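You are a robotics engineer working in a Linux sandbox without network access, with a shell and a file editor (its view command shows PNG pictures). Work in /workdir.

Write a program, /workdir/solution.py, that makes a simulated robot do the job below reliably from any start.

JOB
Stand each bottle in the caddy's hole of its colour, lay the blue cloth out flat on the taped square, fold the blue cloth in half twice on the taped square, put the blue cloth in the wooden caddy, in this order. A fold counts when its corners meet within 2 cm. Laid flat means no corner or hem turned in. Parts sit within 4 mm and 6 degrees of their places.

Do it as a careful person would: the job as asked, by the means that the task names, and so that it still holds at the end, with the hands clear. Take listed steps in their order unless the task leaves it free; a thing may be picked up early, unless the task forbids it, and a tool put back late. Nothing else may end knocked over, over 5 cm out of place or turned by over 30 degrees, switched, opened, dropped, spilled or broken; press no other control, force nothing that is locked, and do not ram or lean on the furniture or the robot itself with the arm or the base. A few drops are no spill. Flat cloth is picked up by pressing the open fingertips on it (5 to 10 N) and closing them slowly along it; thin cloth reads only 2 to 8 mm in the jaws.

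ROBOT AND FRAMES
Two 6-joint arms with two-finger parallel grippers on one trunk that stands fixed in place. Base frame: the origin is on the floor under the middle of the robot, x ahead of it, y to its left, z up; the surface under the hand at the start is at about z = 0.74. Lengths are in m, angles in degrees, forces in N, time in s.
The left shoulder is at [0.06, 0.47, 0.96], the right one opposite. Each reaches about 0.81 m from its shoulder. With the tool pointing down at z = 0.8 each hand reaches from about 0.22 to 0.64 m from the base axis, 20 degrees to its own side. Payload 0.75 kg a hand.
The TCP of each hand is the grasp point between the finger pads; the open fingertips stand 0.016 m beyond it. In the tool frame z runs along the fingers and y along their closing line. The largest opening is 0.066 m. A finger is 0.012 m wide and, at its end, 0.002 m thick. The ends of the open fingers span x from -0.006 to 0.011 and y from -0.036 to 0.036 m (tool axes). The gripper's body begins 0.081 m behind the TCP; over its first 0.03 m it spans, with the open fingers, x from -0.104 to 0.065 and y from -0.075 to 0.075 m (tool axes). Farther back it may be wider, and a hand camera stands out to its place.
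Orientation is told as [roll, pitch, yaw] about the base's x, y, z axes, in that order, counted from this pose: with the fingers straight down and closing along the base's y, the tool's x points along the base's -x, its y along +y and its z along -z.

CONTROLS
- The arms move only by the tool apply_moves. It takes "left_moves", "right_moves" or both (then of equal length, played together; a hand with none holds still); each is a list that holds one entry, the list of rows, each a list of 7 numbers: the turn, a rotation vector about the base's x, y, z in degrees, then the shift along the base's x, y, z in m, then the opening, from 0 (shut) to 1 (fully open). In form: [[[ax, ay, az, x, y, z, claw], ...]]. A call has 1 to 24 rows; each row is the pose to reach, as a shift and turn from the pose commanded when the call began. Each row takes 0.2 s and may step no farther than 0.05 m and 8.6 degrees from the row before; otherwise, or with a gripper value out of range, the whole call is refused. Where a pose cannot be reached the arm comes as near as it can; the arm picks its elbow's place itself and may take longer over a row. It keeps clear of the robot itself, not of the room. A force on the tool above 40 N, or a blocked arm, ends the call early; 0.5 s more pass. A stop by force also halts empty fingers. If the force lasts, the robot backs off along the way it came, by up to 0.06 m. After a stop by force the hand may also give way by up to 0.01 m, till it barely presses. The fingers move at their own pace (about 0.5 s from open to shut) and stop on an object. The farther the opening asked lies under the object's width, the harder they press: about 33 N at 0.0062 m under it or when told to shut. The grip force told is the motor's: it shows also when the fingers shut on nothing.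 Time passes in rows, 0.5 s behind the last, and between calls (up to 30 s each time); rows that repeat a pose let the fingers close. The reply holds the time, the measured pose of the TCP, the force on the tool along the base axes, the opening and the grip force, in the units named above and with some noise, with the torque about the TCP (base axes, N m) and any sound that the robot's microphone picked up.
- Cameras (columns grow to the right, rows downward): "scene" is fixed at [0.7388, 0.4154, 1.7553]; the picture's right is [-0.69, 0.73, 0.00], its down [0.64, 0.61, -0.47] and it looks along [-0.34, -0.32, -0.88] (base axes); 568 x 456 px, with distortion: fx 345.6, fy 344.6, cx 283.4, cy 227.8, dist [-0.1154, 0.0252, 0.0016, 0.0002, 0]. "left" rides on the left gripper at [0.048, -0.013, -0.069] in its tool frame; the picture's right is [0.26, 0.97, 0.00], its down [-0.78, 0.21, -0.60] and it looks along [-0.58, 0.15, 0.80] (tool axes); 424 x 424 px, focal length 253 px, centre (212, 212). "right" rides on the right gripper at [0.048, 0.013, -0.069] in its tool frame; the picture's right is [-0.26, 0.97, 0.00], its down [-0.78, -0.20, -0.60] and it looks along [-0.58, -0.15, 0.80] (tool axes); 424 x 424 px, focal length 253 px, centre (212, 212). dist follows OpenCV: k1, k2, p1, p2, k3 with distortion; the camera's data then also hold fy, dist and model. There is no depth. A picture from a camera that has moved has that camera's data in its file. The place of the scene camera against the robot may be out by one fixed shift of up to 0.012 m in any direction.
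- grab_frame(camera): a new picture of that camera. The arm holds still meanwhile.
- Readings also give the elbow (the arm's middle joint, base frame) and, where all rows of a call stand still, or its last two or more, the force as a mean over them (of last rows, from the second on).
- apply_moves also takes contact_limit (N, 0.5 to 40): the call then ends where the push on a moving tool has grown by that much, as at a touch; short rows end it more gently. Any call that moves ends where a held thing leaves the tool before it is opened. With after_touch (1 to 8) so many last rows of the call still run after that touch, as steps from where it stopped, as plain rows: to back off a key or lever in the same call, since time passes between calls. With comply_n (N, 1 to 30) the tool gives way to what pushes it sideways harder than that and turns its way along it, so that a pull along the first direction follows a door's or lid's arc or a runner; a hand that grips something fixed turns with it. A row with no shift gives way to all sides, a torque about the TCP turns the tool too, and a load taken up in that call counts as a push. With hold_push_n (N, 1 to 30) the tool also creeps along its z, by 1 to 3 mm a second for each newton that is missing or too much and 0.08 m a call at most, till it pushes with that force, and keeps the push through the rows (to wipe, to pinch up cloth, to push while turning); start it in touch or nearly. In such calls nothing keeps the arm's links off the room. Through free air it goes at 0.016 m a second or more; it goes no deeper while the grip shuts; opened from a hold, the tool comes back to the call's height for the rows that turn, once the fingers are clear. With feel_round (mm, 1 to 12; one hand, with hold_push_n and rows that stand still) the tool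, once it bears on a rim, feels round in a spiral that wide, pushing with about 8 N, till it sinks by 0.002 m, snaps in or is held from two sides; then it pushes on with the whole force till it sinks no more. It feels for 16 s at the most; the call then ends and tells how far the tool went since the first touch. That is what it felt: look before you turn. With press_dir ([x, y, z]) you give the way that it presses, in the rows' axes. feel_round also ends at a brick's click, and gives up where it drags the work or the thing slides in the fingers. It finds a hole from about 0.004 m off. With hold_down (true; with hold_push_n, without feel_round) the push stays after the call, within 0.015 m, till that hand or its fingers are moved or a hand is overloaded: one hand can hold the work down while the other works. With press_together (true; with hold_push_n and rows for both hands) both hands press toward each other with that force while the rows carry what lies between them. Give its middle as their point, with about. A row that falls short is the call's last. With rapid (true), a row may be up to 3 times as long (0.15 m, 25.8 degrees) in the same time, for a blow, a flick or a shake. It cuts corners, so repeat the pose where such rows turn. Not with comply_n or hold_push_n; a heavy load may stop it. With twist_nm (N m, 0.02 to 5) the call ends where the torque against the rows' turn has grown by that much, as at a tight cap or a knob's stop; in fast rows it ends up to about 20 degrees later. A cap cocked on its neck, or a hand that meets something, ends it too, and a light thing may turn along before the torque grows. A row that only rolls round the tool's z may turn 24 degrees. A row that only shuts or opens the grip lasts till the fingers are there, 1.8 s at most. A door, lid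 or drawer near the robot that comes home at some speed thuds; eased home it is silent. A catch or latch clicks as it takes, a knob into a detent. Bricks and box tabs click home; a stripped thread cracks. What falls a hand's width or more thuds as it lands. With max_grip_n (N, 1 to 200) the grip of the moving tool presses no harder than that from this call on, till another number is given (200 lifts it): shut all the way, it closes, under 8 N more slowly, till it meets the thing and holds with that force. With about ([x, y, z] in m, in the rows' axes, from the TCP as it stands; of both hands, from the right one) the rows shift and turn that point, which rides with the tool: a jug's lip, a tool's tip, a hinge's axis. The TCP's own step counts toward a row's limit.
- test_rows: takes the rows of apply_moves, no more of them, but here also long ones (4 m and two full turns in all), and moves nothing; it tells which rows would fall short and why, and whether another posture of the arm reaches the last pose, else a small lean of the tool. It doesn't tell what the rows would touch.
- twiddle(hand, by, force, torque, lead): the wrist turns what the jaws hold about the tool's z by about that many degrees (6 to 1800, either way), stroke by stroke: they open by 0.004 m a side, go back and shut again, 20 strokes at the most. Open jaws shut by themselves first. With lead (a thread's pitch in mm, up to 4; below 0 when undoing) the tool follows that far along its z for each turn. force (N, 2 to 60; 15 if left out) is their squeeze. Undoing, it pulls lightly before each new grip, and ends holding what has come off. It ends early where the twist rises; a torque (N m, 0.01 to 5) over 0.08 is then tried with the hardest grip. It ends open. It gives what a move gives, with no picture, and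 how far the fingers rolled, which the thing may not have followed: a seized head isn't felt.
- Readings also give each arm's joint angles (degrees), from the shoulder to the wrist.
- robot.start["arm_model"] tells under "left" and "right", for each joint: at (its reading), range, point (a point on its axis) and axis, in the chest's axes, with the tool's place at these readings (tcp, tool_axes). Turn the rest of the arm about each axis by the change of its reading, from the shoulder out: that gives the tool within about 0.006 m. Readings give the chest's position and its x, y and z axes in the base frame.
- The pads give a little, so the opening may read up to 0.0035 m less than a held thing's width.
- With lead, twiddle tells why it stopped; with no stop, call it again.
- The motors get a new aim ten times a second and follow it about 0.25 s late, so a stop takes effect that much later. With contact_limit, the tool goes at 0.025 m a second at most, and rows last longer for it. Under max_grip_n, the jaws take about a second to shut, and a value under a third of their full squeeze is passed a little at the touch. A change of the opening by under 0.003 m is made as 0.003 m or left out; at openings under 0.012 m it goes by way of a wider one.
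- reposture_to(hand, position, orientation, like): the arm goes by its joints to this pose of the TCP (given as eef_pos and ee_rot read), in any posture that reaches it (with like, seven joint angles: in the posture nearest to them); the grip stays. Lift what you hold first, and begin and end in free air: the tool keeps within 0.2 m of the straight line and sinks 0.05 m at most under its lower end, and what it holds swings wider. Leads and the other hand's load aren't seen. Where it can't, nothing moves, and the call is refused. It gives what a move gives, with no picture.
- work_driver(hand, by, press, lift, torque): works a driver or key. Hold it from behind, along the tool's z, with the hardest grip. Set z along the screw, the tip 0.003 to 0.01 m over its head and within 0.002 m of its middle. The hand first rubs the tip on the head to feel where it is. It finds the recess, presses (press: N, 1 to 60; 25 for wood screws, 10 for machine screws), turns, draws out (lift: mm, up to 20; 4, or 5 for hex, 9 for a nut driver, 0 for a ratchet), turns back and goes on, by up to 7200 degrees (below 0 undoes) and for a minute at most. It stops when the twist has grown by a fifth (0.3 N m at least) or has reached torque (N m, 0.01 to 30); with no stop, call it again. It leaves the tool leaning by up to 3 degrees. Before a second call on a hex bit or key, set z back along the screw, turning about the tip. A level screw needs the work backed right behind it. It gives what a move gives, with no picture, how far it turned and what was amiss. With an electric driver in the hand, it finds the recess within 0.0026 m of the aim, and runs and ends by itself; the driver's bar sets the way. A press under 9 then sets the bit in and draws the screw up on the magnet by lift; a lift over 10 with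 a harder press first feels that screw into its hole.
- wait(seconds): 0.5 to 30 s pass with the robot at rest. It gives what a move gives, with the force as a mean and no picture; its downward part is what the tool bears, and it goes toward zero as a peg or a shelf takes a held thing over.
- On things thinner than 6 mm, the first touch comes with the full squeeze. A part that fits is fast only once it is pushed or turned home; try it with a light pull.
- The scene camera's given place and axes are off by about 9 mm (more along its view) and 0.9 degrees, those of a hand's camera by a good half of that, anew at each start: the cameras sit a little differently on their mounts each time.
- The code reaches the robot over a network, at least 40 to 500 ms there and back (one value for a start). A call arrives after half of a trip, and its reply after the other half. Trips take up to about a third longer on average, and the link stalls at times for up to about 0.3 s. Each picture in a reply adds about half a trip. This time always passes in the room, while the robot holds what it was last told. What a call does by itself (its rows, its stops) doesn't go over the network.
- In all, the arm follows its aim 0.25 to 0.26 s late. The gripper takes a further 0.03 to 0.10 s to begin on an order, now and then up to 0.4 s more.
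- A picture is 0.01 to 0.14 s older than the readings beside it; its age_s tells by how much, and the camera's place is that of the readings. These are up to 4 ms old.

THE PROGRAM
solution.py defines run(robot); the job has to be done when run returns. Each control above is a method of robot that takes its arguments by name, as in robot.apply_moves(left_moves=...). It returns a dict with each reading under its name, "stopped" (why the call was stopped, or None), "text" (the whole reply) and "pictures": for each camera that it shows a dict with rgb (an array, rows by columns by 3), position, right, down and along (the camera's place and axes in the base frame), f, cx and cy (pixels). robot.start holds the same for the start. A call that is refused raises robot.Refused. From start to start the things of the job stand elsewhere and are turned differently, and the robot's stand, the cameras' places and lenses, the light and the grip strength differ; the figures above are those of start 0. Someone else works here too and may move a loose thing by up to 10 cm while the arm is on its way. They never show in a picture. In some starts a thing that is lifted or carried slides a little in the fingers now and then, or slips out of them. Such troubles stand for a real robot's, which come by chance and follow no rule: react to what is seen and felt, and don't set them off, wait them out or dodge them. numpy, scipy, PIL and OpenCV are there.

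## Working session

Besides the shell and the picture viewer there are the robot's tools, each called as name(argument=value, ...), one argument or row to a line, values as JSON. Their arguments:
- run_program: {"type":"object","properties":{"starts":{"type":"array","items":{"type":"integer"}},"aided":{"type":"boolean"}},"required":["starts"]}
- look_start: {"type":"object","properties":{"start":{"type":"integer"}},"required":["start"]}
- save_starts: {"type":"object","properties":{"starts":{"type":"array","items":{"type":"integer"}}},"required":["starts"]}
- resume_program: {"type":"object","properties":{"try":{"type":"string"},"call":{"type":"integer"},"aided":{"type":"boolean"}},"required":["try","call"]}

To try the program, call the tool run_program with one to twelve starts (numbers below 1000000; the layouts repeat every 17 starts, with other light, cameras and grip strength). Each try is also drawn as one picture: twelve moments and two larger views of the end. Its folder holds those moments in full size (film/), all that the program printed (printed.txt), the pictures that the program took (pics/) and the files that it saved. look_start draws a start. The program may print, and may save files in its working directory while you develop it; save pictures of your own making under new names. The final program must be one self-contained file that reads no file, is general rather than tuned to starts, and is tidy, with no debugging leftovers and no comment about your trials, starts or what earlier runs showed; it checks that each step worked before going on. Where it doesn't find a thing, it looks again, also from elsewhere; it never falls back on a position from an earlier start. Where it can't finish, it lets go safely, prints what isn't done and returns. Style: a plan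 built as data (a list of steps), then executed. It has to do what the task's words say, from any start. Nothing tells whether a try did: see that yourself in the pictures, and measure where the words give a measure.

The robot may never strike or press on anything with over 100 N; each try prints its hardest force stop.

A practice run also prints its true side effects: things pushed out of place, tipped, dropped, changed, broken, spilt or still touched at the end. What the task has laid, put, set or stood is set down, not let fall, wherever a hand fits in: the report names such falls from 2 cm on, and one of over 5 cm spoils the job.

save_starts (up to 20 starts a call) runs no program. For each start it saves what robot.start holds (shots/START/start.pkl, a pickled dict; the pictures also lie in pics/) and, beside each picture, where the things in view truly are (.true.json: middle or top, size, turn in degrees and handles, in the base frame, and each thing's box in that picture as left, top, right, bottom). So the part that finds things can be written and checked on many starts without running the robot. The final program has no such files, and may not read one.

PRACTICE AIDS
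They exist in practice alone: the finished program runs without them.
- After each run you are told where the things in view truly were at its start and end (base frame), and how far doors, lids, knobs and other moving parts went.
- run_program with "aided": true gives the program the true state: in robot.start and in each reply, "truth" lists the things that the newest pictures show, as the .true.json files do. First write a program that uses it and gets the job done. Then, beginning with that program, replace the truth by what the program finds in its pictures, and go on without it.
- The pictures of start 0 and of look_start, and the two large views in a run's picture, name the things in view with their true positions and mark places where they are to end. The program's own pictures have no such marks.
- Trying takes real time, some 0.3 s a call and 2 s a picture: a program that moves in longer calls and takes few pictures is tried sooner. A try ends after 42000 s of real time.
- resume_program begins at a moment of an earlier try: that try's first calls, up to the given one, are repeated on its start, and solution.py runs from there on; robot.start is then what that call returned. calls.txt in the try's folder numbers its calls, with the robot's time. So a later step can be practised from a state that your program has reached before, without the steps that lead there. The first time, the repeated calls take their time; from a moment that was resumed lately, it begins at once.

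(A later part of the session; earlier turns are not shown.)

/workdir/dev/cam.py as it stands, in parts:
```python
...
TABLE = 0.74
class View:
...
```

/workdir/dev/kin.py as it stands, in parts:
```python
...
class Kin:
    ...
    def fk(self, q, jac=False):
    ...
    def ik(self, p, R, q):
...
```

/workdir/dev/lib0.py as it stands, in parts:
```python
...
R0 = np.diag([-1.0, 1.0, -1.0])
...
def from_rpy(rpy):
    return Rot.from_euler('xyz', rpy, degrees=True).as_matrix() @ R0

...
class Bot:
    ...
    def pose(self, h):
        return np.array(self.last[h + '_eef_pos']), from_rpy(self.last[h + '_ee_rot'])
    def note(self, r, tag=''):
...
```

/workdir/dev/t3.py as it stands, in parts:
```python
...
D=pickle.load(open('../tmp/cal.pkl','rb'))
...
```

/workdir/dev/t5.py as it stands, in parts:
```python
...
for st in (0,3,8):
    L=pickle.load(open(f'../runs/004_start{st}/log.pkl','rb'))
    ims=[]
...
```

View /workdir/tmp/a.png

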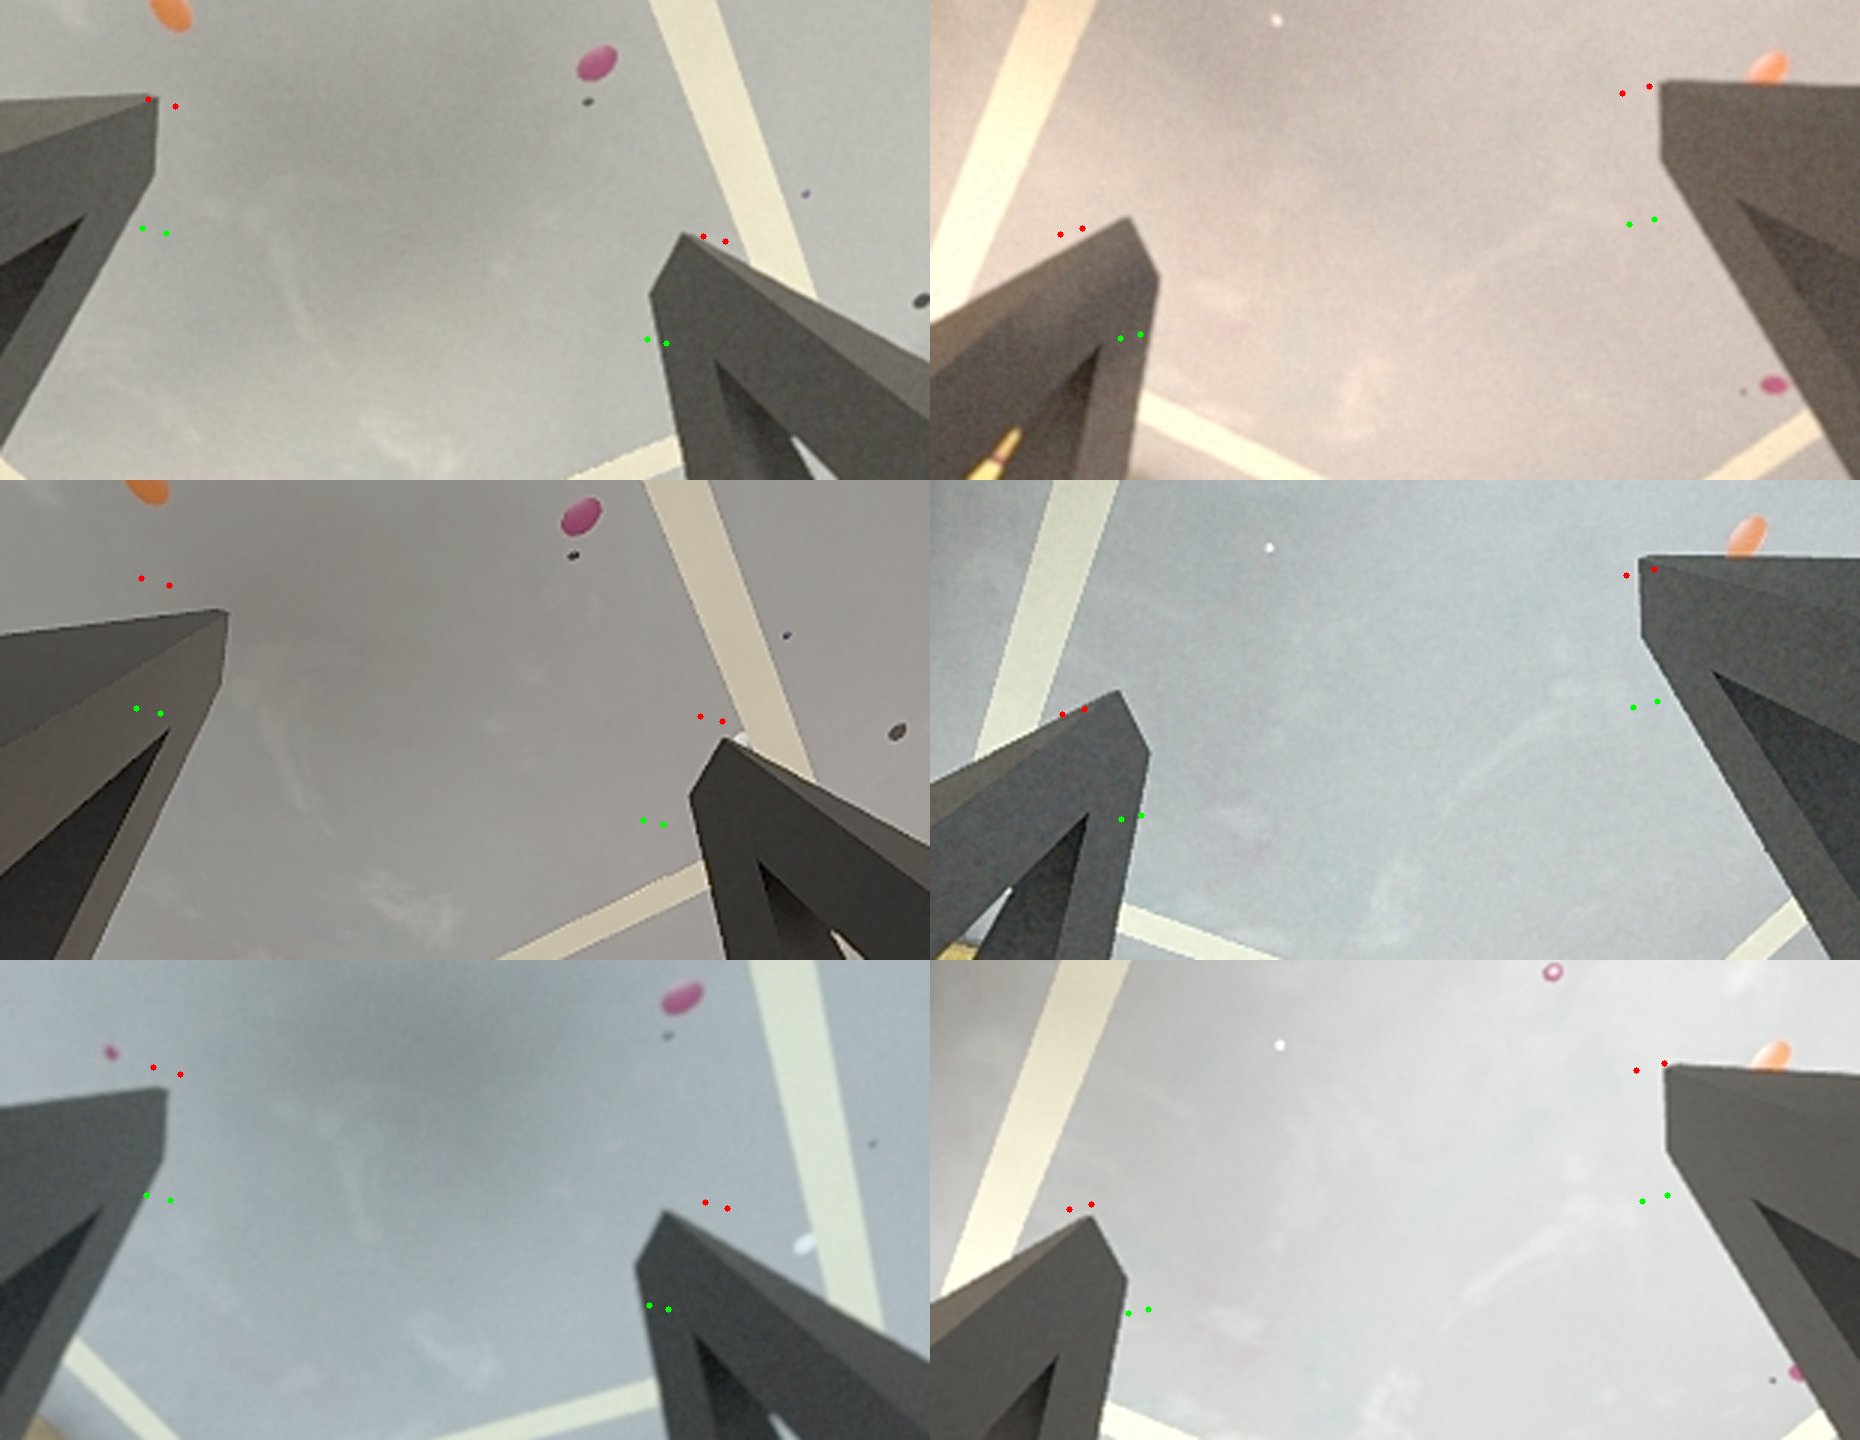

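```bash
cd /workdir/dev && cat > t6.py <<'EOF'
import pickle,sys,os
from cam import *
from lib0 import from_rpy
np.set_printoptions(suppress=True,linewidth=200)
# polylines in the left picture: near-edge end, A, B, far-edge end
P0=[np.array([[80,133.],[122.2,131.3],[120.8,158.2],[95,204]]),np.array([[338,199.],[297.5,177.2],[286.2,197.5],[295,244]])]
def edges(g,poly,reach):
    out=[]
    for k in range(3):
        a,b=poly[k],poly[k+1]; L=np.linalg.norm(b-a); d=(b-a)/L; n=np.array([-d[1],d[0]])
        t=np.arange(4 if k!=0 else 0,L-(4 if k==1 else 6 if k==0 else 0),1.5); off=np.arange(-reach,reach+.01,0.25)
        uv=(a+t[:,None,None]*d+off[None,:,None]*n).astype(np.float32)
        S=cv2.remap(g,uv[...,0],uv[...,1],cv2.INTER_CUBIC)
        G=np.abs(gaussian_filter1d(S,2,axis=1,order=1)); G=np.maximum(G-0.5*G.max(1,keepdims=True),0)
        e=(G*off).sum(1)/G.sum(1)
        out.append(a+t[:,None]*d+e[:,None]*n)
    return out
cases=[]
for st in [0,1,2,3,4,5,6,7,8,9,11,16]:
    L=pickle.load(open(f'../runs/004_start{st}/log.pkl','rb'))
    for h in ('left','right'):
        es=[e for e in L if e['cam']==h and e['n']<60]
        g=np.median([cv2.cvtColor(e['pic']['rgb'],cv2.COLOR_RGB2GRAY) for e in es],0).astype(np.float32)
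        if h=='right': g=np.ascontiguousarray(g[:,::-1])
        gs=np.log(cv2.GaussianBlur(g,(0,0),1.5)+5)
        E=[]
        for f,poly in enumerate(P0):
            pts=[];nn=[]
            for k in range(3):
                a,b=poly[k],poly[k+1]; d=(b-a)/np.linalg.norm(b-a); n=np.array([d[1],-d[0]])*(1 if f==0 else -1)
                for t in np.linspace(0.15,0.85,8): pts.append(a+t*(b-a)); nn.append(n)
            pts=np.array(pts);nn=np.array(nn)
            sh=np.stack(np.meshgrid(np.arange(-45,46),np.arange(-45,46)),-1).reshape(-1,1,2)
            o=(pts+sh+3*nn).astype(np.float32); i=(pts+sh-3*nn).astype(np.float32)
            sc=np.minimum(cv2.remap(gs,o[...,0],o[...,1],1)-cv2.remap(gs,i[...,0],i[...,1],1),0.6).mean(1)
            poly=poly+sh[sc.argmax(),0]
            E.append(edges(g,poly,5))
        es_=[(View(e['pic']),from_rpy(e['state'][h+'_ee_rot']),np.array(e['state'][h+'_eef_pos'])) for e in es]
        p=np.median([(v.p-tp)@T for v,T,tp in es_],0); R=Rot.from_matrix([T.T@v.R for v,T,tp in es_]).mean().as_matrix()
        if h=='right':
            p=p*[1,-1,1]; R=np.diag([1,-1,1])@R@np.diag([-1,1,1])
        cases.append(dict(st=st,h=h,E=E,p=p,R=R))
print(np.round(np.mean([c['p'] for c in cases],0),4),np.round(np.std([c['p'] for c in cases],0),4)); print(np.round(cases[0]['R'],4)); print(np.round(cases[1]['R'],4))
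# model: x1,x0, far-edge slope; near edges (per finger): point offset y, slopes
def model(m,f):
    s=-1 if f==0 else 1
    Y=0.033; Z=0.016
    A=np.array([m[0],s*Y,Z]); B=np.array([m[1],s*Y,Z]); C=B+np.array([m[2],0,-1])*0.03
    k=3+f*2
    N0=A+np.array([0,s*m[k],0]); N1=N0+np.array([m[7],s*m[k+1],-1])*0.02
    return [(N0,N1),(A,B),(B,C)]
def res(x):
    out=[]
    for i,c in enumerate(cases):
        d=x[8+6*i:14+6*i]; p=c['p']+d[:3]; R=Rot.from_rotvec(d[3:]).as_matrix()@c['R']
        for f in range(2):
            for (a,b),pts in zip(model(x[:8],f),c['E'][f]):
                l=np.cross((a-p)@R,(b-p)@R); l/=np.hypot(l[0],l[1])
                out.append((np.c_[(pts-211.5)/253.2,np.ones(len(pts))]@l)*253.2/2)
        out.append(d[:3]/0.004); out.append(d[3:]/0.005)
    out.append([(x[7]-0.3)/1])
    return np.concatenate(out)
x=np.r_[0.011,0.0,-0.3,0.001,0.3,0.001,0.3,0.3,np.zeros(6*len(cases))]
s=least_squares(res,x,loss='soft_l1',f_scale=0.5,x_scale=0.01); x=s.x
print(np.round(x[:8],4), res(x).std()*2)
for i,c in enumerate(cases): print(c['st'],c['h'],np.round(x[8+6*i:11+6*i]*1000,1),np.round(np.degrees(x[11+6*i:14+6*i]),2))
print(np.round(x[8:].reshape(-1,6).mean(0),4),np.round(x[8:].reshape(-1,6).std(0),4))
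EOF
python3 t6.py
```

```text
[ 0.0476 -0.0127 -0.0686] [0.0007 0.0008 0.0006]
[[ 0.2535 -0.7759 -0.5777]
 [ 0.9673  0.2026  0.1523]
 [-0.0011 -0.5975  0.8019]]
[[ 0.2581 -0.7744 -0.5776]
 [ 0.9661  0.207   0.1542]
 [ 0.0001 -0.5978  0.8016]]
[ 0.0097 -0.0011 -0.1673 -0.0013  0.3925 -0.0013  0.4418  0.208 ] 0.6758850646297245
0 left [-1.3  3.  -1.7] [ 0.77 -0.02 -0.64]
0 right [-0.6  5.2 -3.1] [ 0.2  -0.03 -0.21]
1 left [ 0.3 -2.1  2.9] [ 0.58 -0.01  0.15]
1 right [-1.5  0.3  4.4] [ 1.18 -0.01 -0.11]
2 left [-0.2  3.1 -2.1] [ 0.48 -0.01 -0.18]
2 right [-2.   0.5  2.3] [ 0.94 -0.02 -0.06]
3 left [ 1.5 -2.9 -4.2] [ 1.87  0.01 -0.06]
3 right [-1.6  4.1 -4.9] [ 0.38  0.01 -0.26]
4 left [-4.4  3.   3.4] [ 0.06 -0.01  0.1 ]
4 right [-1.7 -1.   3. ] [0.7  0.01 0.02]
5 left [-1.2  4.8 10.1] [ 0.16  0.01 -0.52]
5 right [-0.4  1.1  9.3] [ 0.74 -0.   -0.23]
6 left [-0.8  2.8  4.7] [ 0.25  0.02 -0.16]
6 right [ 2.  -0.7 -3.7] [ 1.13 -0.02  0.05]
7 left [ 3.   0.4 -5.4] [ 0.97  0.01 -0.03]
7 right [ 4.3  3.6 -5.1] [ 1.37  0.03 -0.33]
8 left [ 2.4  1.9 -4.5] [ 0.28  0.   -0.25]
8 right [-2.7  2.5  5.5] [ 0.64 -0.01 -0.77]
9 left [-3.3 -0.9  5.1] [ 1.68 -0.04 -0.36]
9 right [ 5.8  2.7 -6.3] [ 0.59  0.02 -0.05]
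11 left [ 2.4 -1.6  0.3] [ 1.99  0.03 -0.02]
11 right [ 0.8  2.7 -7.1] [ 0.48 -0.02 -0.05]
16 left [ 0.4  1.9 -1. ] [ 0.03 -0.02  0.33]
16 right [ 8.  -0.5 -3.1] [ 1.37  0.04 -0.07]
[ 0.0004  0.0014 -0.      0.0137 -0.     -0.0027] [0.0028 0.0022 0.0049 0.0096 0.0003 0.0042]
```

```bash
cd /workdir/dev && cat >> t6.py <<'EOF'
print('corner model')
def line(p):
    m=p.mean(0); u,s,vt=np.linalg.svd(p-m); return np.r_[vt[1],-vt[1]@m]
for c in cases:
    c['C']=[]
    for f in range(2):
        l=[line(p) for p in c['E'][f]]
        for k in range(2):
            u=np.cross(l[k],l[k+1]); c['C'].append(u[:2]/u[2])
    c['C']=np.array(c['C'])
def res2(x):
    out=[]
    for i,c in enumerate(cases):
        d=x[4+6*i:10+6*i]; p=c['p']+d[:3]; R=Rot.from_rotvec(d[3:]).as_matrix()@c['R']
        P=np.array([[x[0],-.033,x[2]],[x[1],-.033,x[3]],[x[0],.033,x[2]],[x[1],.033,x[3]]])
        Q=(P-p)@R; out.append((Q[:,:2]/Q[:,2:]*253.2+211.5-c['C']).ravel()/0.5); out.append(d[:3]/0.004); out.append(d[3:]/0.005)
    return np.concatenate(out)
s=least_squares(res2,np.r_[0.01,0,0.016,0.016,np.zeros(6*len(cases))],x_scale=0.01); x=s.x
print(np.round(x[:4],4),res2(x).reshape(len(cases),-1)[:,:8].std(0)*.5,np.round(x[4:].reshape(-1,6).mean(0),4),np.round(x[4:].reshape(-1,6).std(0),4))
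print(np.round(np.mean([c['C'] for c in cases],0),1))
for f in range(2):
  for k in (0,2):
    a=[np.degrees(np.arctan2(*line(c['E'][f][k])[:2]))%180 for c in cases]; print(f,k,np.round([np.min(a),np.mean(a),np.max(a)],1))
pickle.dump({(c['st'],c['h']):c['C'] for c in cases},open('../tmp/tips.pkl','wb'))
EOF
python3 t6.py | sed -n '/corner model/,$p'
cat > t7.py <<'EOF'
from t3 import *
TIPS=pickle.load(open('../tmp/tips.pkl','rb'))
def fit(k,d,mode,use=None):
    K=Kin(d['model'],np.array([0,0,0.96]))
    for o in d['v']:
        p,R,Jm=K.fk(o['q'],True); o['J']=Jm
    C=TIPS[k].copy(); P=np.array([[.0097,-.033,.016],[-.001,-.033,.016],[.0097,.033,.016],[-.001,.033,.016]])
    if k[1]=='right': C[:,0]=423-C[:,0]; P[:,1]*=-1
    mp=np.median([(o['p0']-o['tp'])@o['T'] for o in d['v']],0); mR=Rot.from_matrix([o['T'].T@o['R0'] for o in d['v']]).mean().as_matrix()
    def pose(x,o):
        Jm=o['J']; dq=x[:6].copy()
        if mode>=2: dq=dq+x[15:21]*Jm[2]
        w=Jm[3:]@dq; dp=Jm[:3]@dq
        if mode>=1: dp=dp+x[12:15]
        if mode>=3: dp=dp+x[21]*(o['tp']-K.point[1])
        E=Rot.from_rotvec(w).as_matrix()
        p=o['tp']+dp+E@(o['p0']-o['tp']+o['T']@x[6:9])
        R=E@Rot.from_rotvec(o['T']@x[9:12]).as_matrix()@o['R0']
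        return p,R,dp
    sig=np.r_[np.radians([1.5,1.5,2,4,4,4]),[.004]*3,[.006]*3,[.005]*3,[.03]*6,0.005]
    def res(x,full=True):
        out=[]
        for i,o in enumerate(d['v']):
            if full and use is not None and i not in use: continue
            p,R,_=pose(x,o); pts=o['pts']
            ray=np.c_[(pts[:,:2]-211.5)/253.2,np.ones(len(pts))]@R.T
            Q=p+ray*((TABLE-p[2])/ray[:,2:])-d['sq']
            out.append(Q[np.arange(len(Q)),pts[:,2].astype(int)]-pts[:,3])
        if not full: return out
        Q=(P-mp-x[6:9])@(Rot.from_rotvec(x[9:12]).as_matrix()@mR)
        return np.concatenate([o/0.002 for o in out]+[x/sig,(Q[:,:2]/Q[:,2:]*253.2+211.5-C).ravel()/1])
    s=least_squares(res,np.zeros(22),x_scale=0.01)
    return s.x,res(s.x,False),np.array([pose(s.x,o)[2] for o in d['v']])
A=[]
for k,d in D.items():
    if len(d['v'])<8: continue
    msg=f'{k} '
    for mode in range(4):
        x,r,dp=fit(k,d,mode); msg+=f'{np.sqrt((np.concatenate(r)**2).mean())*1000:.2f} '
        if mode==2: m2=f"dq={np.round(np.degrees(x[:6]),1)} base={np.round(x[12:15]*1000,1)} sag={np.round(x[15:21],3)} dp={np.round(dp[5]*1000,1)}"
    print(msg,m2)
EOF
python3 t7.py
```

```text
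corner model
[ 0.009  -0.0014  0.0158  0.0157] [0.20412947 0.23987691 0.18031245 0.2179852  0.05951774 0.13940475 0.0947972  0.22731305] [ 0.      0.0002  0.      0.0013  0.     -0.0026] [0.0029 0.0029 0.0049 0.0023 0.0006 0.0042]
[[124.3 139.3]
 [122.9 166.4]
 [300.5 183.2]
 [288.8 204.5]]
0 0 [ 0.5  5.8 12.4]
0 2 [58.9 61.8 64.7]
1 0 [147.2 150.7 153. ]
1 2 [ 99.8 101.6 103.4]
(0, 'left') 1.06 1.02 0.70 0.68  dq=[ 0.1  2.  -2.4  0.2  1.7  0.4] base=[3.  4.3 4.8] sag=[ 0.     0.036 -0.091 -0.033  0.058  0.   ] dp=[1.7 3.9 1.4]
(0, 'right') 1.15 1.09 0.81 0.81  dq=[ 1.8 -0.  -0.8 -3.8 -0.5 -1.2] base=[ 1.   3.4 -0.1] sag=[ 0.     0.007 -0.056 -0.101  0.014  0.   ] dp=[0.2 6.6 0.9]
(1, 'left') 0.73 0.59 0.56 0.55  dq=[-0.3  0.6 -1.3  1.9  1.9 -2.2] base=[ 3.9  3.7 -2.4] sag=[-0.     0.015 -0.026 -0.017  0.009 -0.   ] dp=[0.3 1.9 0.2]
(2, 'left') 0.83 0.44 0.41 0.38  dq=[ 0.7  0.2 -0.4 -2.9  2.1 -0.1] base=[ 6.1 -4.  -0.2] sag=[-0.    -0.003 -0.006 -0.021  0.001  0.   ] dp=[ 5.1  3.1 -1. ]
(2, 'right') 0.95 0.54 0.44 0.42  dq=[-0.2 -0.6 -0.1  1.1 -1.1 -2.1] base=[-5.   1.1 -2.3] sag=[ 0.    -0.016  0.001 -0.016  0.026  0.   ] dp=[-4.3  5.4 -0.8]
(3, 'left') 0.77 0.56 0.52 0.47  dq=[ 1.3 -0.2  0.3 -4.6  0.7  0.4] base=[ 3.6 -5.9  1.2] sag=[-0.    -0.016  0.008 -0.017  0.004  0.   ] dp=[ 4.5  0.1 -1.1]
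(3, 'right') 0.53 0.45 0.40 0.38  dq=[-0.7 -0.5  0.5  2.   0.4  1. ] base=[3.9 1.1 0.4] sag=[ 0.    -0.008 -0.    -0.002  0.028  0.   ] dp=[ 0.5 -1.1 -0.3]
(4, 'left') 0.75 0.53 0.44 0.39  dq=[ 0.2 -0.1  0.1 -0.3 -2.1  3.1] base=[-3.9 -0.4  1.2] sag=[-0.    -0.008 -0.012 -0.013  0.024  0.   ] dp=[-0.5 -5.  -0.5]
(4, 'right') 1.05 0.59 0.51 0.50  dq=[ 1.3 -0.8  0.7 -3.9 -2.6  1.9] base=[-6.6  5.8 -1. ] sag=[-0.    -0.024  0.026 -0.008 -0.005  0.   ] dp=[ 1.7  7.5 -1.7]
(5, 'left') 1.16 0.51 0.46 0.44  dq=[ 0.5 -0.  -0.1 -1.2  3.1 -0.1] base=[11.1 -1.9 -0.2] sag=[-0.    -0.003 -0.012 -0.01   0.012  0.   ] dp=[ 4.1  7.1 -0.4]
(5, 'right') 0.88 0.68 0.62 0.62  dq=[-0.9  0.1 -0.8  3.5  2.1 -1.7] base=[ 5.8 -1.2 -2.2] sag=[-0.     0.008 -0.01  -0.026  0.012 -0.   ] dp=[-0.9  0.   2.1]
(6, 'left') 1.14 1.07 0.67 0.65  dq=[ 0.5  1.8 -2.5 -1.5  2.5 -0.6] base=[5.1 1.7 4.5] sag=[ 0.     0.028 -0.091 -0.034  0.075  0.   ] dp=[3.7 4.5 1.7]
(7, 'left') 0.75 0.52 0.46 0.45  dq=[ 0.2  0.2 -0.9  0.  -0.2  1.2] base=[-3.8  0.7 -2. ] sag=[-0.     0.009 -0.021 -0.029  0.012 -0.   ] dp=[-1.9 -3.6  0.3]
(7, 'right') 0.80 0.71 0.58 0.57  dq=[ 0.3 -0.3  0.4 -1.2 -0.6  0. ] base=[2.  1.4 2.3] sag=[ 0.    -0.018  0.     0.01   0.03   0.   ] dp=[ 3.3  0.7 -1.4]
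(8, 'left') 2.27 0.76 0.63 0.61  dq=[-0.8  0.2 -1.3  2.8 -3.6  1.8] base=[-17.    4.3  -2.2] sag=[ 0.     0.002 -0.015 -0.064  0.008 -0.   ] dp=[ -6.9 -12.7   1.6]
(8, 'right') 0.98 0.48 0.47 0.46  dq=[ 0.  -0.6  0.8  0.3  1.8 -0.9] base=[ 8.9  1.9 -1.1] sag=[ 0.    -0.002  0.002 -0.008  0.008  0.   ] dp=[ 2.2 -4.9 -0.1]
(9, 'left') 0.54 0.43 0.37 0.34  dq=[-0.5 -0.8  0.9  1.5 -1.4  1.9] base=[-1.2 -0.9  0.4] sag=[ 0.    -0.016  0.006 -0.008  0.012  0.   ] dp=[-1.7 -1.8  0.2]
(9, 'right') 0.76 0.60 0.53 0.51  dq=[-1.3 -0.4 -0.4  4.5  1.1  2.2] base=[ 2.9 -2.6 -2.7] sag=[-0.    -0.001  0.001 -0.033  0.01  -0.   ] dp=[-2.   0.2  2.3]
(11, 'left') 0.55 0.43 0.33 0.32  dq=[-0.4  0.1 -0.3  1.1 -0.9  0.5] base=[-2.   0.6  0.7] sag=[ 0.     0.002 -0.021 -0.012  0.028 -0.   ] dp=[-0.2 -2.   0.5]
(11, 'right') 0.91 0.70 0.63 0.60  dq=[-0.6 -0.6  0.7  1.9 -1.3  2.1] base=[-1.8  1.   0.8] sag=[-0.    -0.018  0.01   0.011  0.04  -0.   ] dp=[-0.6  3.8 -0.8]
(16, 'left') 0.54 0.37 0.34 0.33  dq=[-1.3 -0.6  0.1  3.7 -1.  -4. ] base=[-2.6  0.  -1.5] sag=[-0.    -0.013  0.008 -0.007 -0.004 -0.   ] dp=[-1.7 -4.3  0.9]
```

```bash
cd /workdir/dev && cat > t8.py <<'EOF'
import pickle,sys,os
from kin import *
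from lib0 import from_rpy, R0
from scipy.optimize import least_squares
np.set_printoptions(suppress=True,linewidth=200)
for st in [0,1,2,3,4,5,6,7,8,9,11,16]:
    d=pickle.load(open(f'../runs/004_start{st}/calls.pkl','rb')); s0=d['start']
    for h in ['left','right']:
        K=Kin(s0['arm_model'][h],np.array(s0['chest position']))
        Ts=from_rpy(s0[h+'_ee_rot']); ps=np.array(s0[h+'_eef_pos'])
        recs=[]; qp=K.at.copy(); dirn=np.zeros(6)
        for c in d['calls']:
            if h not in c['rows'] or c['n']>58: continue
            S=c['state']; q=np.array(S[h+'_joint angles'])[J]
            for p,R,_ in c['rows'][h]:
                qc,e=K.ik(p,R,qp); dirn=np.clip(dirn+(qc-qp)/np.array([.3,1.3,1.,.4,.6,.4]),-1,1); qp=qc
            qm,_=K.ik(np.array(S[h+'_eef_pos']),from_rpy(S[h+'_ee_rot']),q)
            Jm=K.fk(qm,True)[2]
            w=Rot.from_matrix(R0@Ts.T).as_rotvec()
            w=Rot.from_matrix((R@Ts.T@R0)@R.T).as_rotvec()
            recs.append((qc-qm,dirn.copy(),np.linalg.inv(Jm),R@Ts.T,Jm))
        def res(x):
            out=[]
            for e,dn,Ji,Q,Jm in recs:
                r=e+np.degrees(Ji@np.r_[x[:3],Q@x[3:6]])-x[6:12]*dn-x[12:18]
                out.append(r)
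            return np.r_[np.concatenate(out),x[:3]/0.02,x[3:6]/0.03,x[12:18]*0.1]
        s=least_squares(res,np.zeros(18),x_scale=[.01]*6+[1]*12); x=s.x
        r=res(x)[:len(recs)*6].reshape(-1,6)
        pe=np.array([rc[4][:3]@np.radians(rr) for rc,rr in zip(recs,r)])
        print(st,h[0],'off',np.round(x[:3]*1000,1),np.round(np.degrees(x[3:6]),1),'rot0',s0[h+'_ee_rot'],'fric',np.round(x[6:12],1),'bias',np.round(x[12:],1),'res',np.round(pe.std(0)*1000,1))
EOF
python3 t8.py
```

```text
0 l off [-0.9  1.5  8.7] [-1.  -0.8 -0. ] rot0 [0.6, 0.4, -0.1] fric [0.2 1.2 0.5 0.2 0.3 0.3] bias [-0.1 -1.5  0.4 -0.1 -0.4 -0.1] res [1.  0.9 1.7]
0 r off [-1.9  0.5  4.1] [ 0.8 -0.7 -0. ] rot0 [-0.3, 0.3, 0.0] fric [0.2 0.9 0.6 0.2 0.4 0.4] bias [ 0.2 -1.   0.2 -0.  -0.6  0.3] res [1.  1.1 2.7]
1 l off [-2.   1.4  9. ] [-1.3 -0.4  0.1] rot0 [0.7, 0.2, -0.1] fric [0.2 1.2 0.4 0.2 0.2 0.3] bias [ 0.1 -1.3  0.1 -0.  -0.3  0.1] res [1.  1.  1.9]
1 r off [-1.2  1.9  4.5] [ 0.8 -0.8  0.1] rot0 [-0.2, 0.5, 0.1] fric [0.2 0.9 0.5 0.1 0.3 0.2] bias [ 0.3 -1.  -0.1  0.1 -0.1  0.2] res [1.5 1.6 2.6]
2 l off [-0.9  2.2 13.2] [-1.3 -0.6 -0.1] rot0 [0.8, 0.3, -0.1] fric [0.2 1.1 0.6 0.2 0.3 0.3] bias [-0.1 -1.4 -0.4 -0.   0.3 -0.2] res [1.  0.7 1.6]
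2 r off [-1.6  0.9  2.9] [ 0.9 -0.7 -0.1] rot0 [-0.4, 0.3, 0.0] fric [0.3 0.9 0.6 0.1 0.3 0.3] bias [ 0.2 -0.9  0.2  0.1 -0.7  0.3] res [1.2 1.1 2.7]
3 l off [0.1 0.1 8.7] [-1.4 -0.6 -0.1] rot0 [0.7, 0.3, -0.1] fric [0.1 1.1 0.5 0.1 0.3 0.2] bias [-0.  -0.9 -0.5  0.  -0.1 -0. ] res [1.1 0.9 1.7]
3 r off [ 0.7 -0.3  7.9] [ 0.3 -1.  -0.2] rot0 [-0.3, 0.7, 0.1] fric [0.2 0.9 0.6 0.2 0.4 0.3] bias [-0.  -1.  -0.2 -0.  -0.   0.1] res [1.1 0.9 3.1]
4 l off [-0.2 -1.9 10.7] [-1.4 -0.7 -0.1] rot0 [0.7, 0.5, -0.1] fric [0.2 1.1 0.6 0.2 0.3 0.3] bias [ 0.1 -1.1 -0.1  0.  -0.3  0.1] res [0.9 0.8 1.7]
4 r off [-1.8  0.3  4.4] [ 0.8 -0.8 -0.1] rot0 [-0.3, 0.5, -0.1] fric [0.2 0.9 0.6 0.1 0.4 0.3] bias [ 0.2 -1.   0.2  0.  -0.5  0.3] res [1.  1.  2.6]
5 l off [-1.8  2.8  8.4] [-1.3 -0.6  0. ] rot0 [0.5, 0.3, 0.0] fric [0.2 1.1 0.5 0.1 0.3 0.3] bias [-0.  -1.4  0.2 -0.  -0.4 -0.1] res [0.8 1.  1.7]
5 r off [-0.   0.2  4.3] [ 0.7 -0.7 -0.1] rot0 [-0.4, 0.3, -0.1] fric [0.2 1.  0.5 0.2 0.2 0.3] bias [-0.1 -0.8 -0.3  0.  -0.1  0.1] res [1.2 1.  3.1]
6 l off [-2.5  1.   8. ] [-1.3 -0.6 -0.1] rot0 [0.8, 0.4, 0.0] fric [0.2 1.  0.5 0.2 0.3 0.3] bias [ 0.1 -1.5  0.4  0.  -0.4  0. ] res [0.7 1.2 1.4]
6 r off [-0.6  1.3  6.3] [ 0.8 -1.1 -0.1] rot0 [-0.3, 0.7, 0.1] fric [0.3 1.  0.7 0.2 0.2 0.3] bias [ 0.1 -0.9 -0.   0.1 -0.3  0.2] res [1.2 1.2 2.7]
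7 l off [-1.5  1.2  9. ] [-1.3 -0.5 -0. ] rot0 [0.8, 0.4, -0.1] fric [0.2 1.1 0.7 0.2 0.2 0.3] bias [ 0.  -1.2 -0.3  0.1  0.1 -0. ] res [0.9 1.  1.2]
7 r off [-0.3  0.2  3.8] [ 0.6 -0.7 -0.1] rot0 [-0.2, 0.4, 0.0] fric [0.2 0.8 0.5 0.1 0.4 0.3] bias [-0.  -0.8 -0.2  0.  -0.3  0.1] res [1.1 0.8 2.8]
8 l off [-1.2 -0.9  6.3] [-1.3 -0.7 -0.1] rot0 [0.7, 0.4, 0.0] fric [0.2 0.9 0.5 0.1 0.4 0.2] bias [ 0.2 -1.   0.1  0.1 -0.6  0.1] res [1.2 0.9 1.4]
8 r off [-2.7  1.5  6. ] [ 0.8 -0.9 -0. ] rot0 [-0.4, 0.4, 0.1] fric [0.3 0.8 0.6 0.2 0.4 0.3] bias [ 0.3 -1.2  0.3  0.1 -0.3  0.3] res [1.2 1.  3. ]
9 l off [ 0.4 -0.   8. ] [-1.3 -0.7  0.1] rot0 [0.7, 0.5, -0.2] fric [0.1 1.  0.3 0.2 0.3 0.3] bias [-0.1 -0.9  0.  -0.  -0.6 -0. ] res [1.2 1.  1.5]
9 r off [-1.1  1.8  3.8] [ 0.5 -1.  -0. ] rot0 [-0.3, 0.4, 0.1] fric [0.3 1.  0.6 0.1 0.2 0.3] bias [ 0.2 -1.  -0.   0.1 -0.4  0.2] res [1. 1. 3.]
11 l off [-1.6 -0.2  8.2] [-1.2 -0.7 -0. ] rot0 [0.7, 0.5, -0.1] fric [0.3 1.1 0.6 0.2 0.4 0.4] bias [ 0.1 -1.4  0.5 -0.  -0.6 -0. ] res [1.6 1.2 1.7]
11 r off [1.2 1.8 9. ] [ 0.5 -1.1 -0.1] rot0 [-0.3, 0.6, 0.1] fric [0.3 1.  0.7 0.2 0.3 0.3] bias [ 0.1 -0.8 -0.8 -0.   0.2  0.3] res [1.5 0.9 2.9]
16 l off [-2.2 -0.7  7.5] [-1.3 -0.6 -0. ] rot0 [0.6, 0.4, 0.0] fric [0.3 1.1 0.6 0.1 0.5 0.3] bias [ 0.2 -1.1  0.1  0.1 -0.5  0.2] res [1.1 1.3 1.4]
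16 r off [-0.5  0.3  8.1] [ 0.3 -1.  -0.1] rot0 [-0.2, 0.6, 0.1] fric [0.2 0.8 0.6 0.1 0.2 0.3] bias [ 0.1 -1.  -0.5  0.   0.3  0.1] res [1.2 1.  2.7]
```

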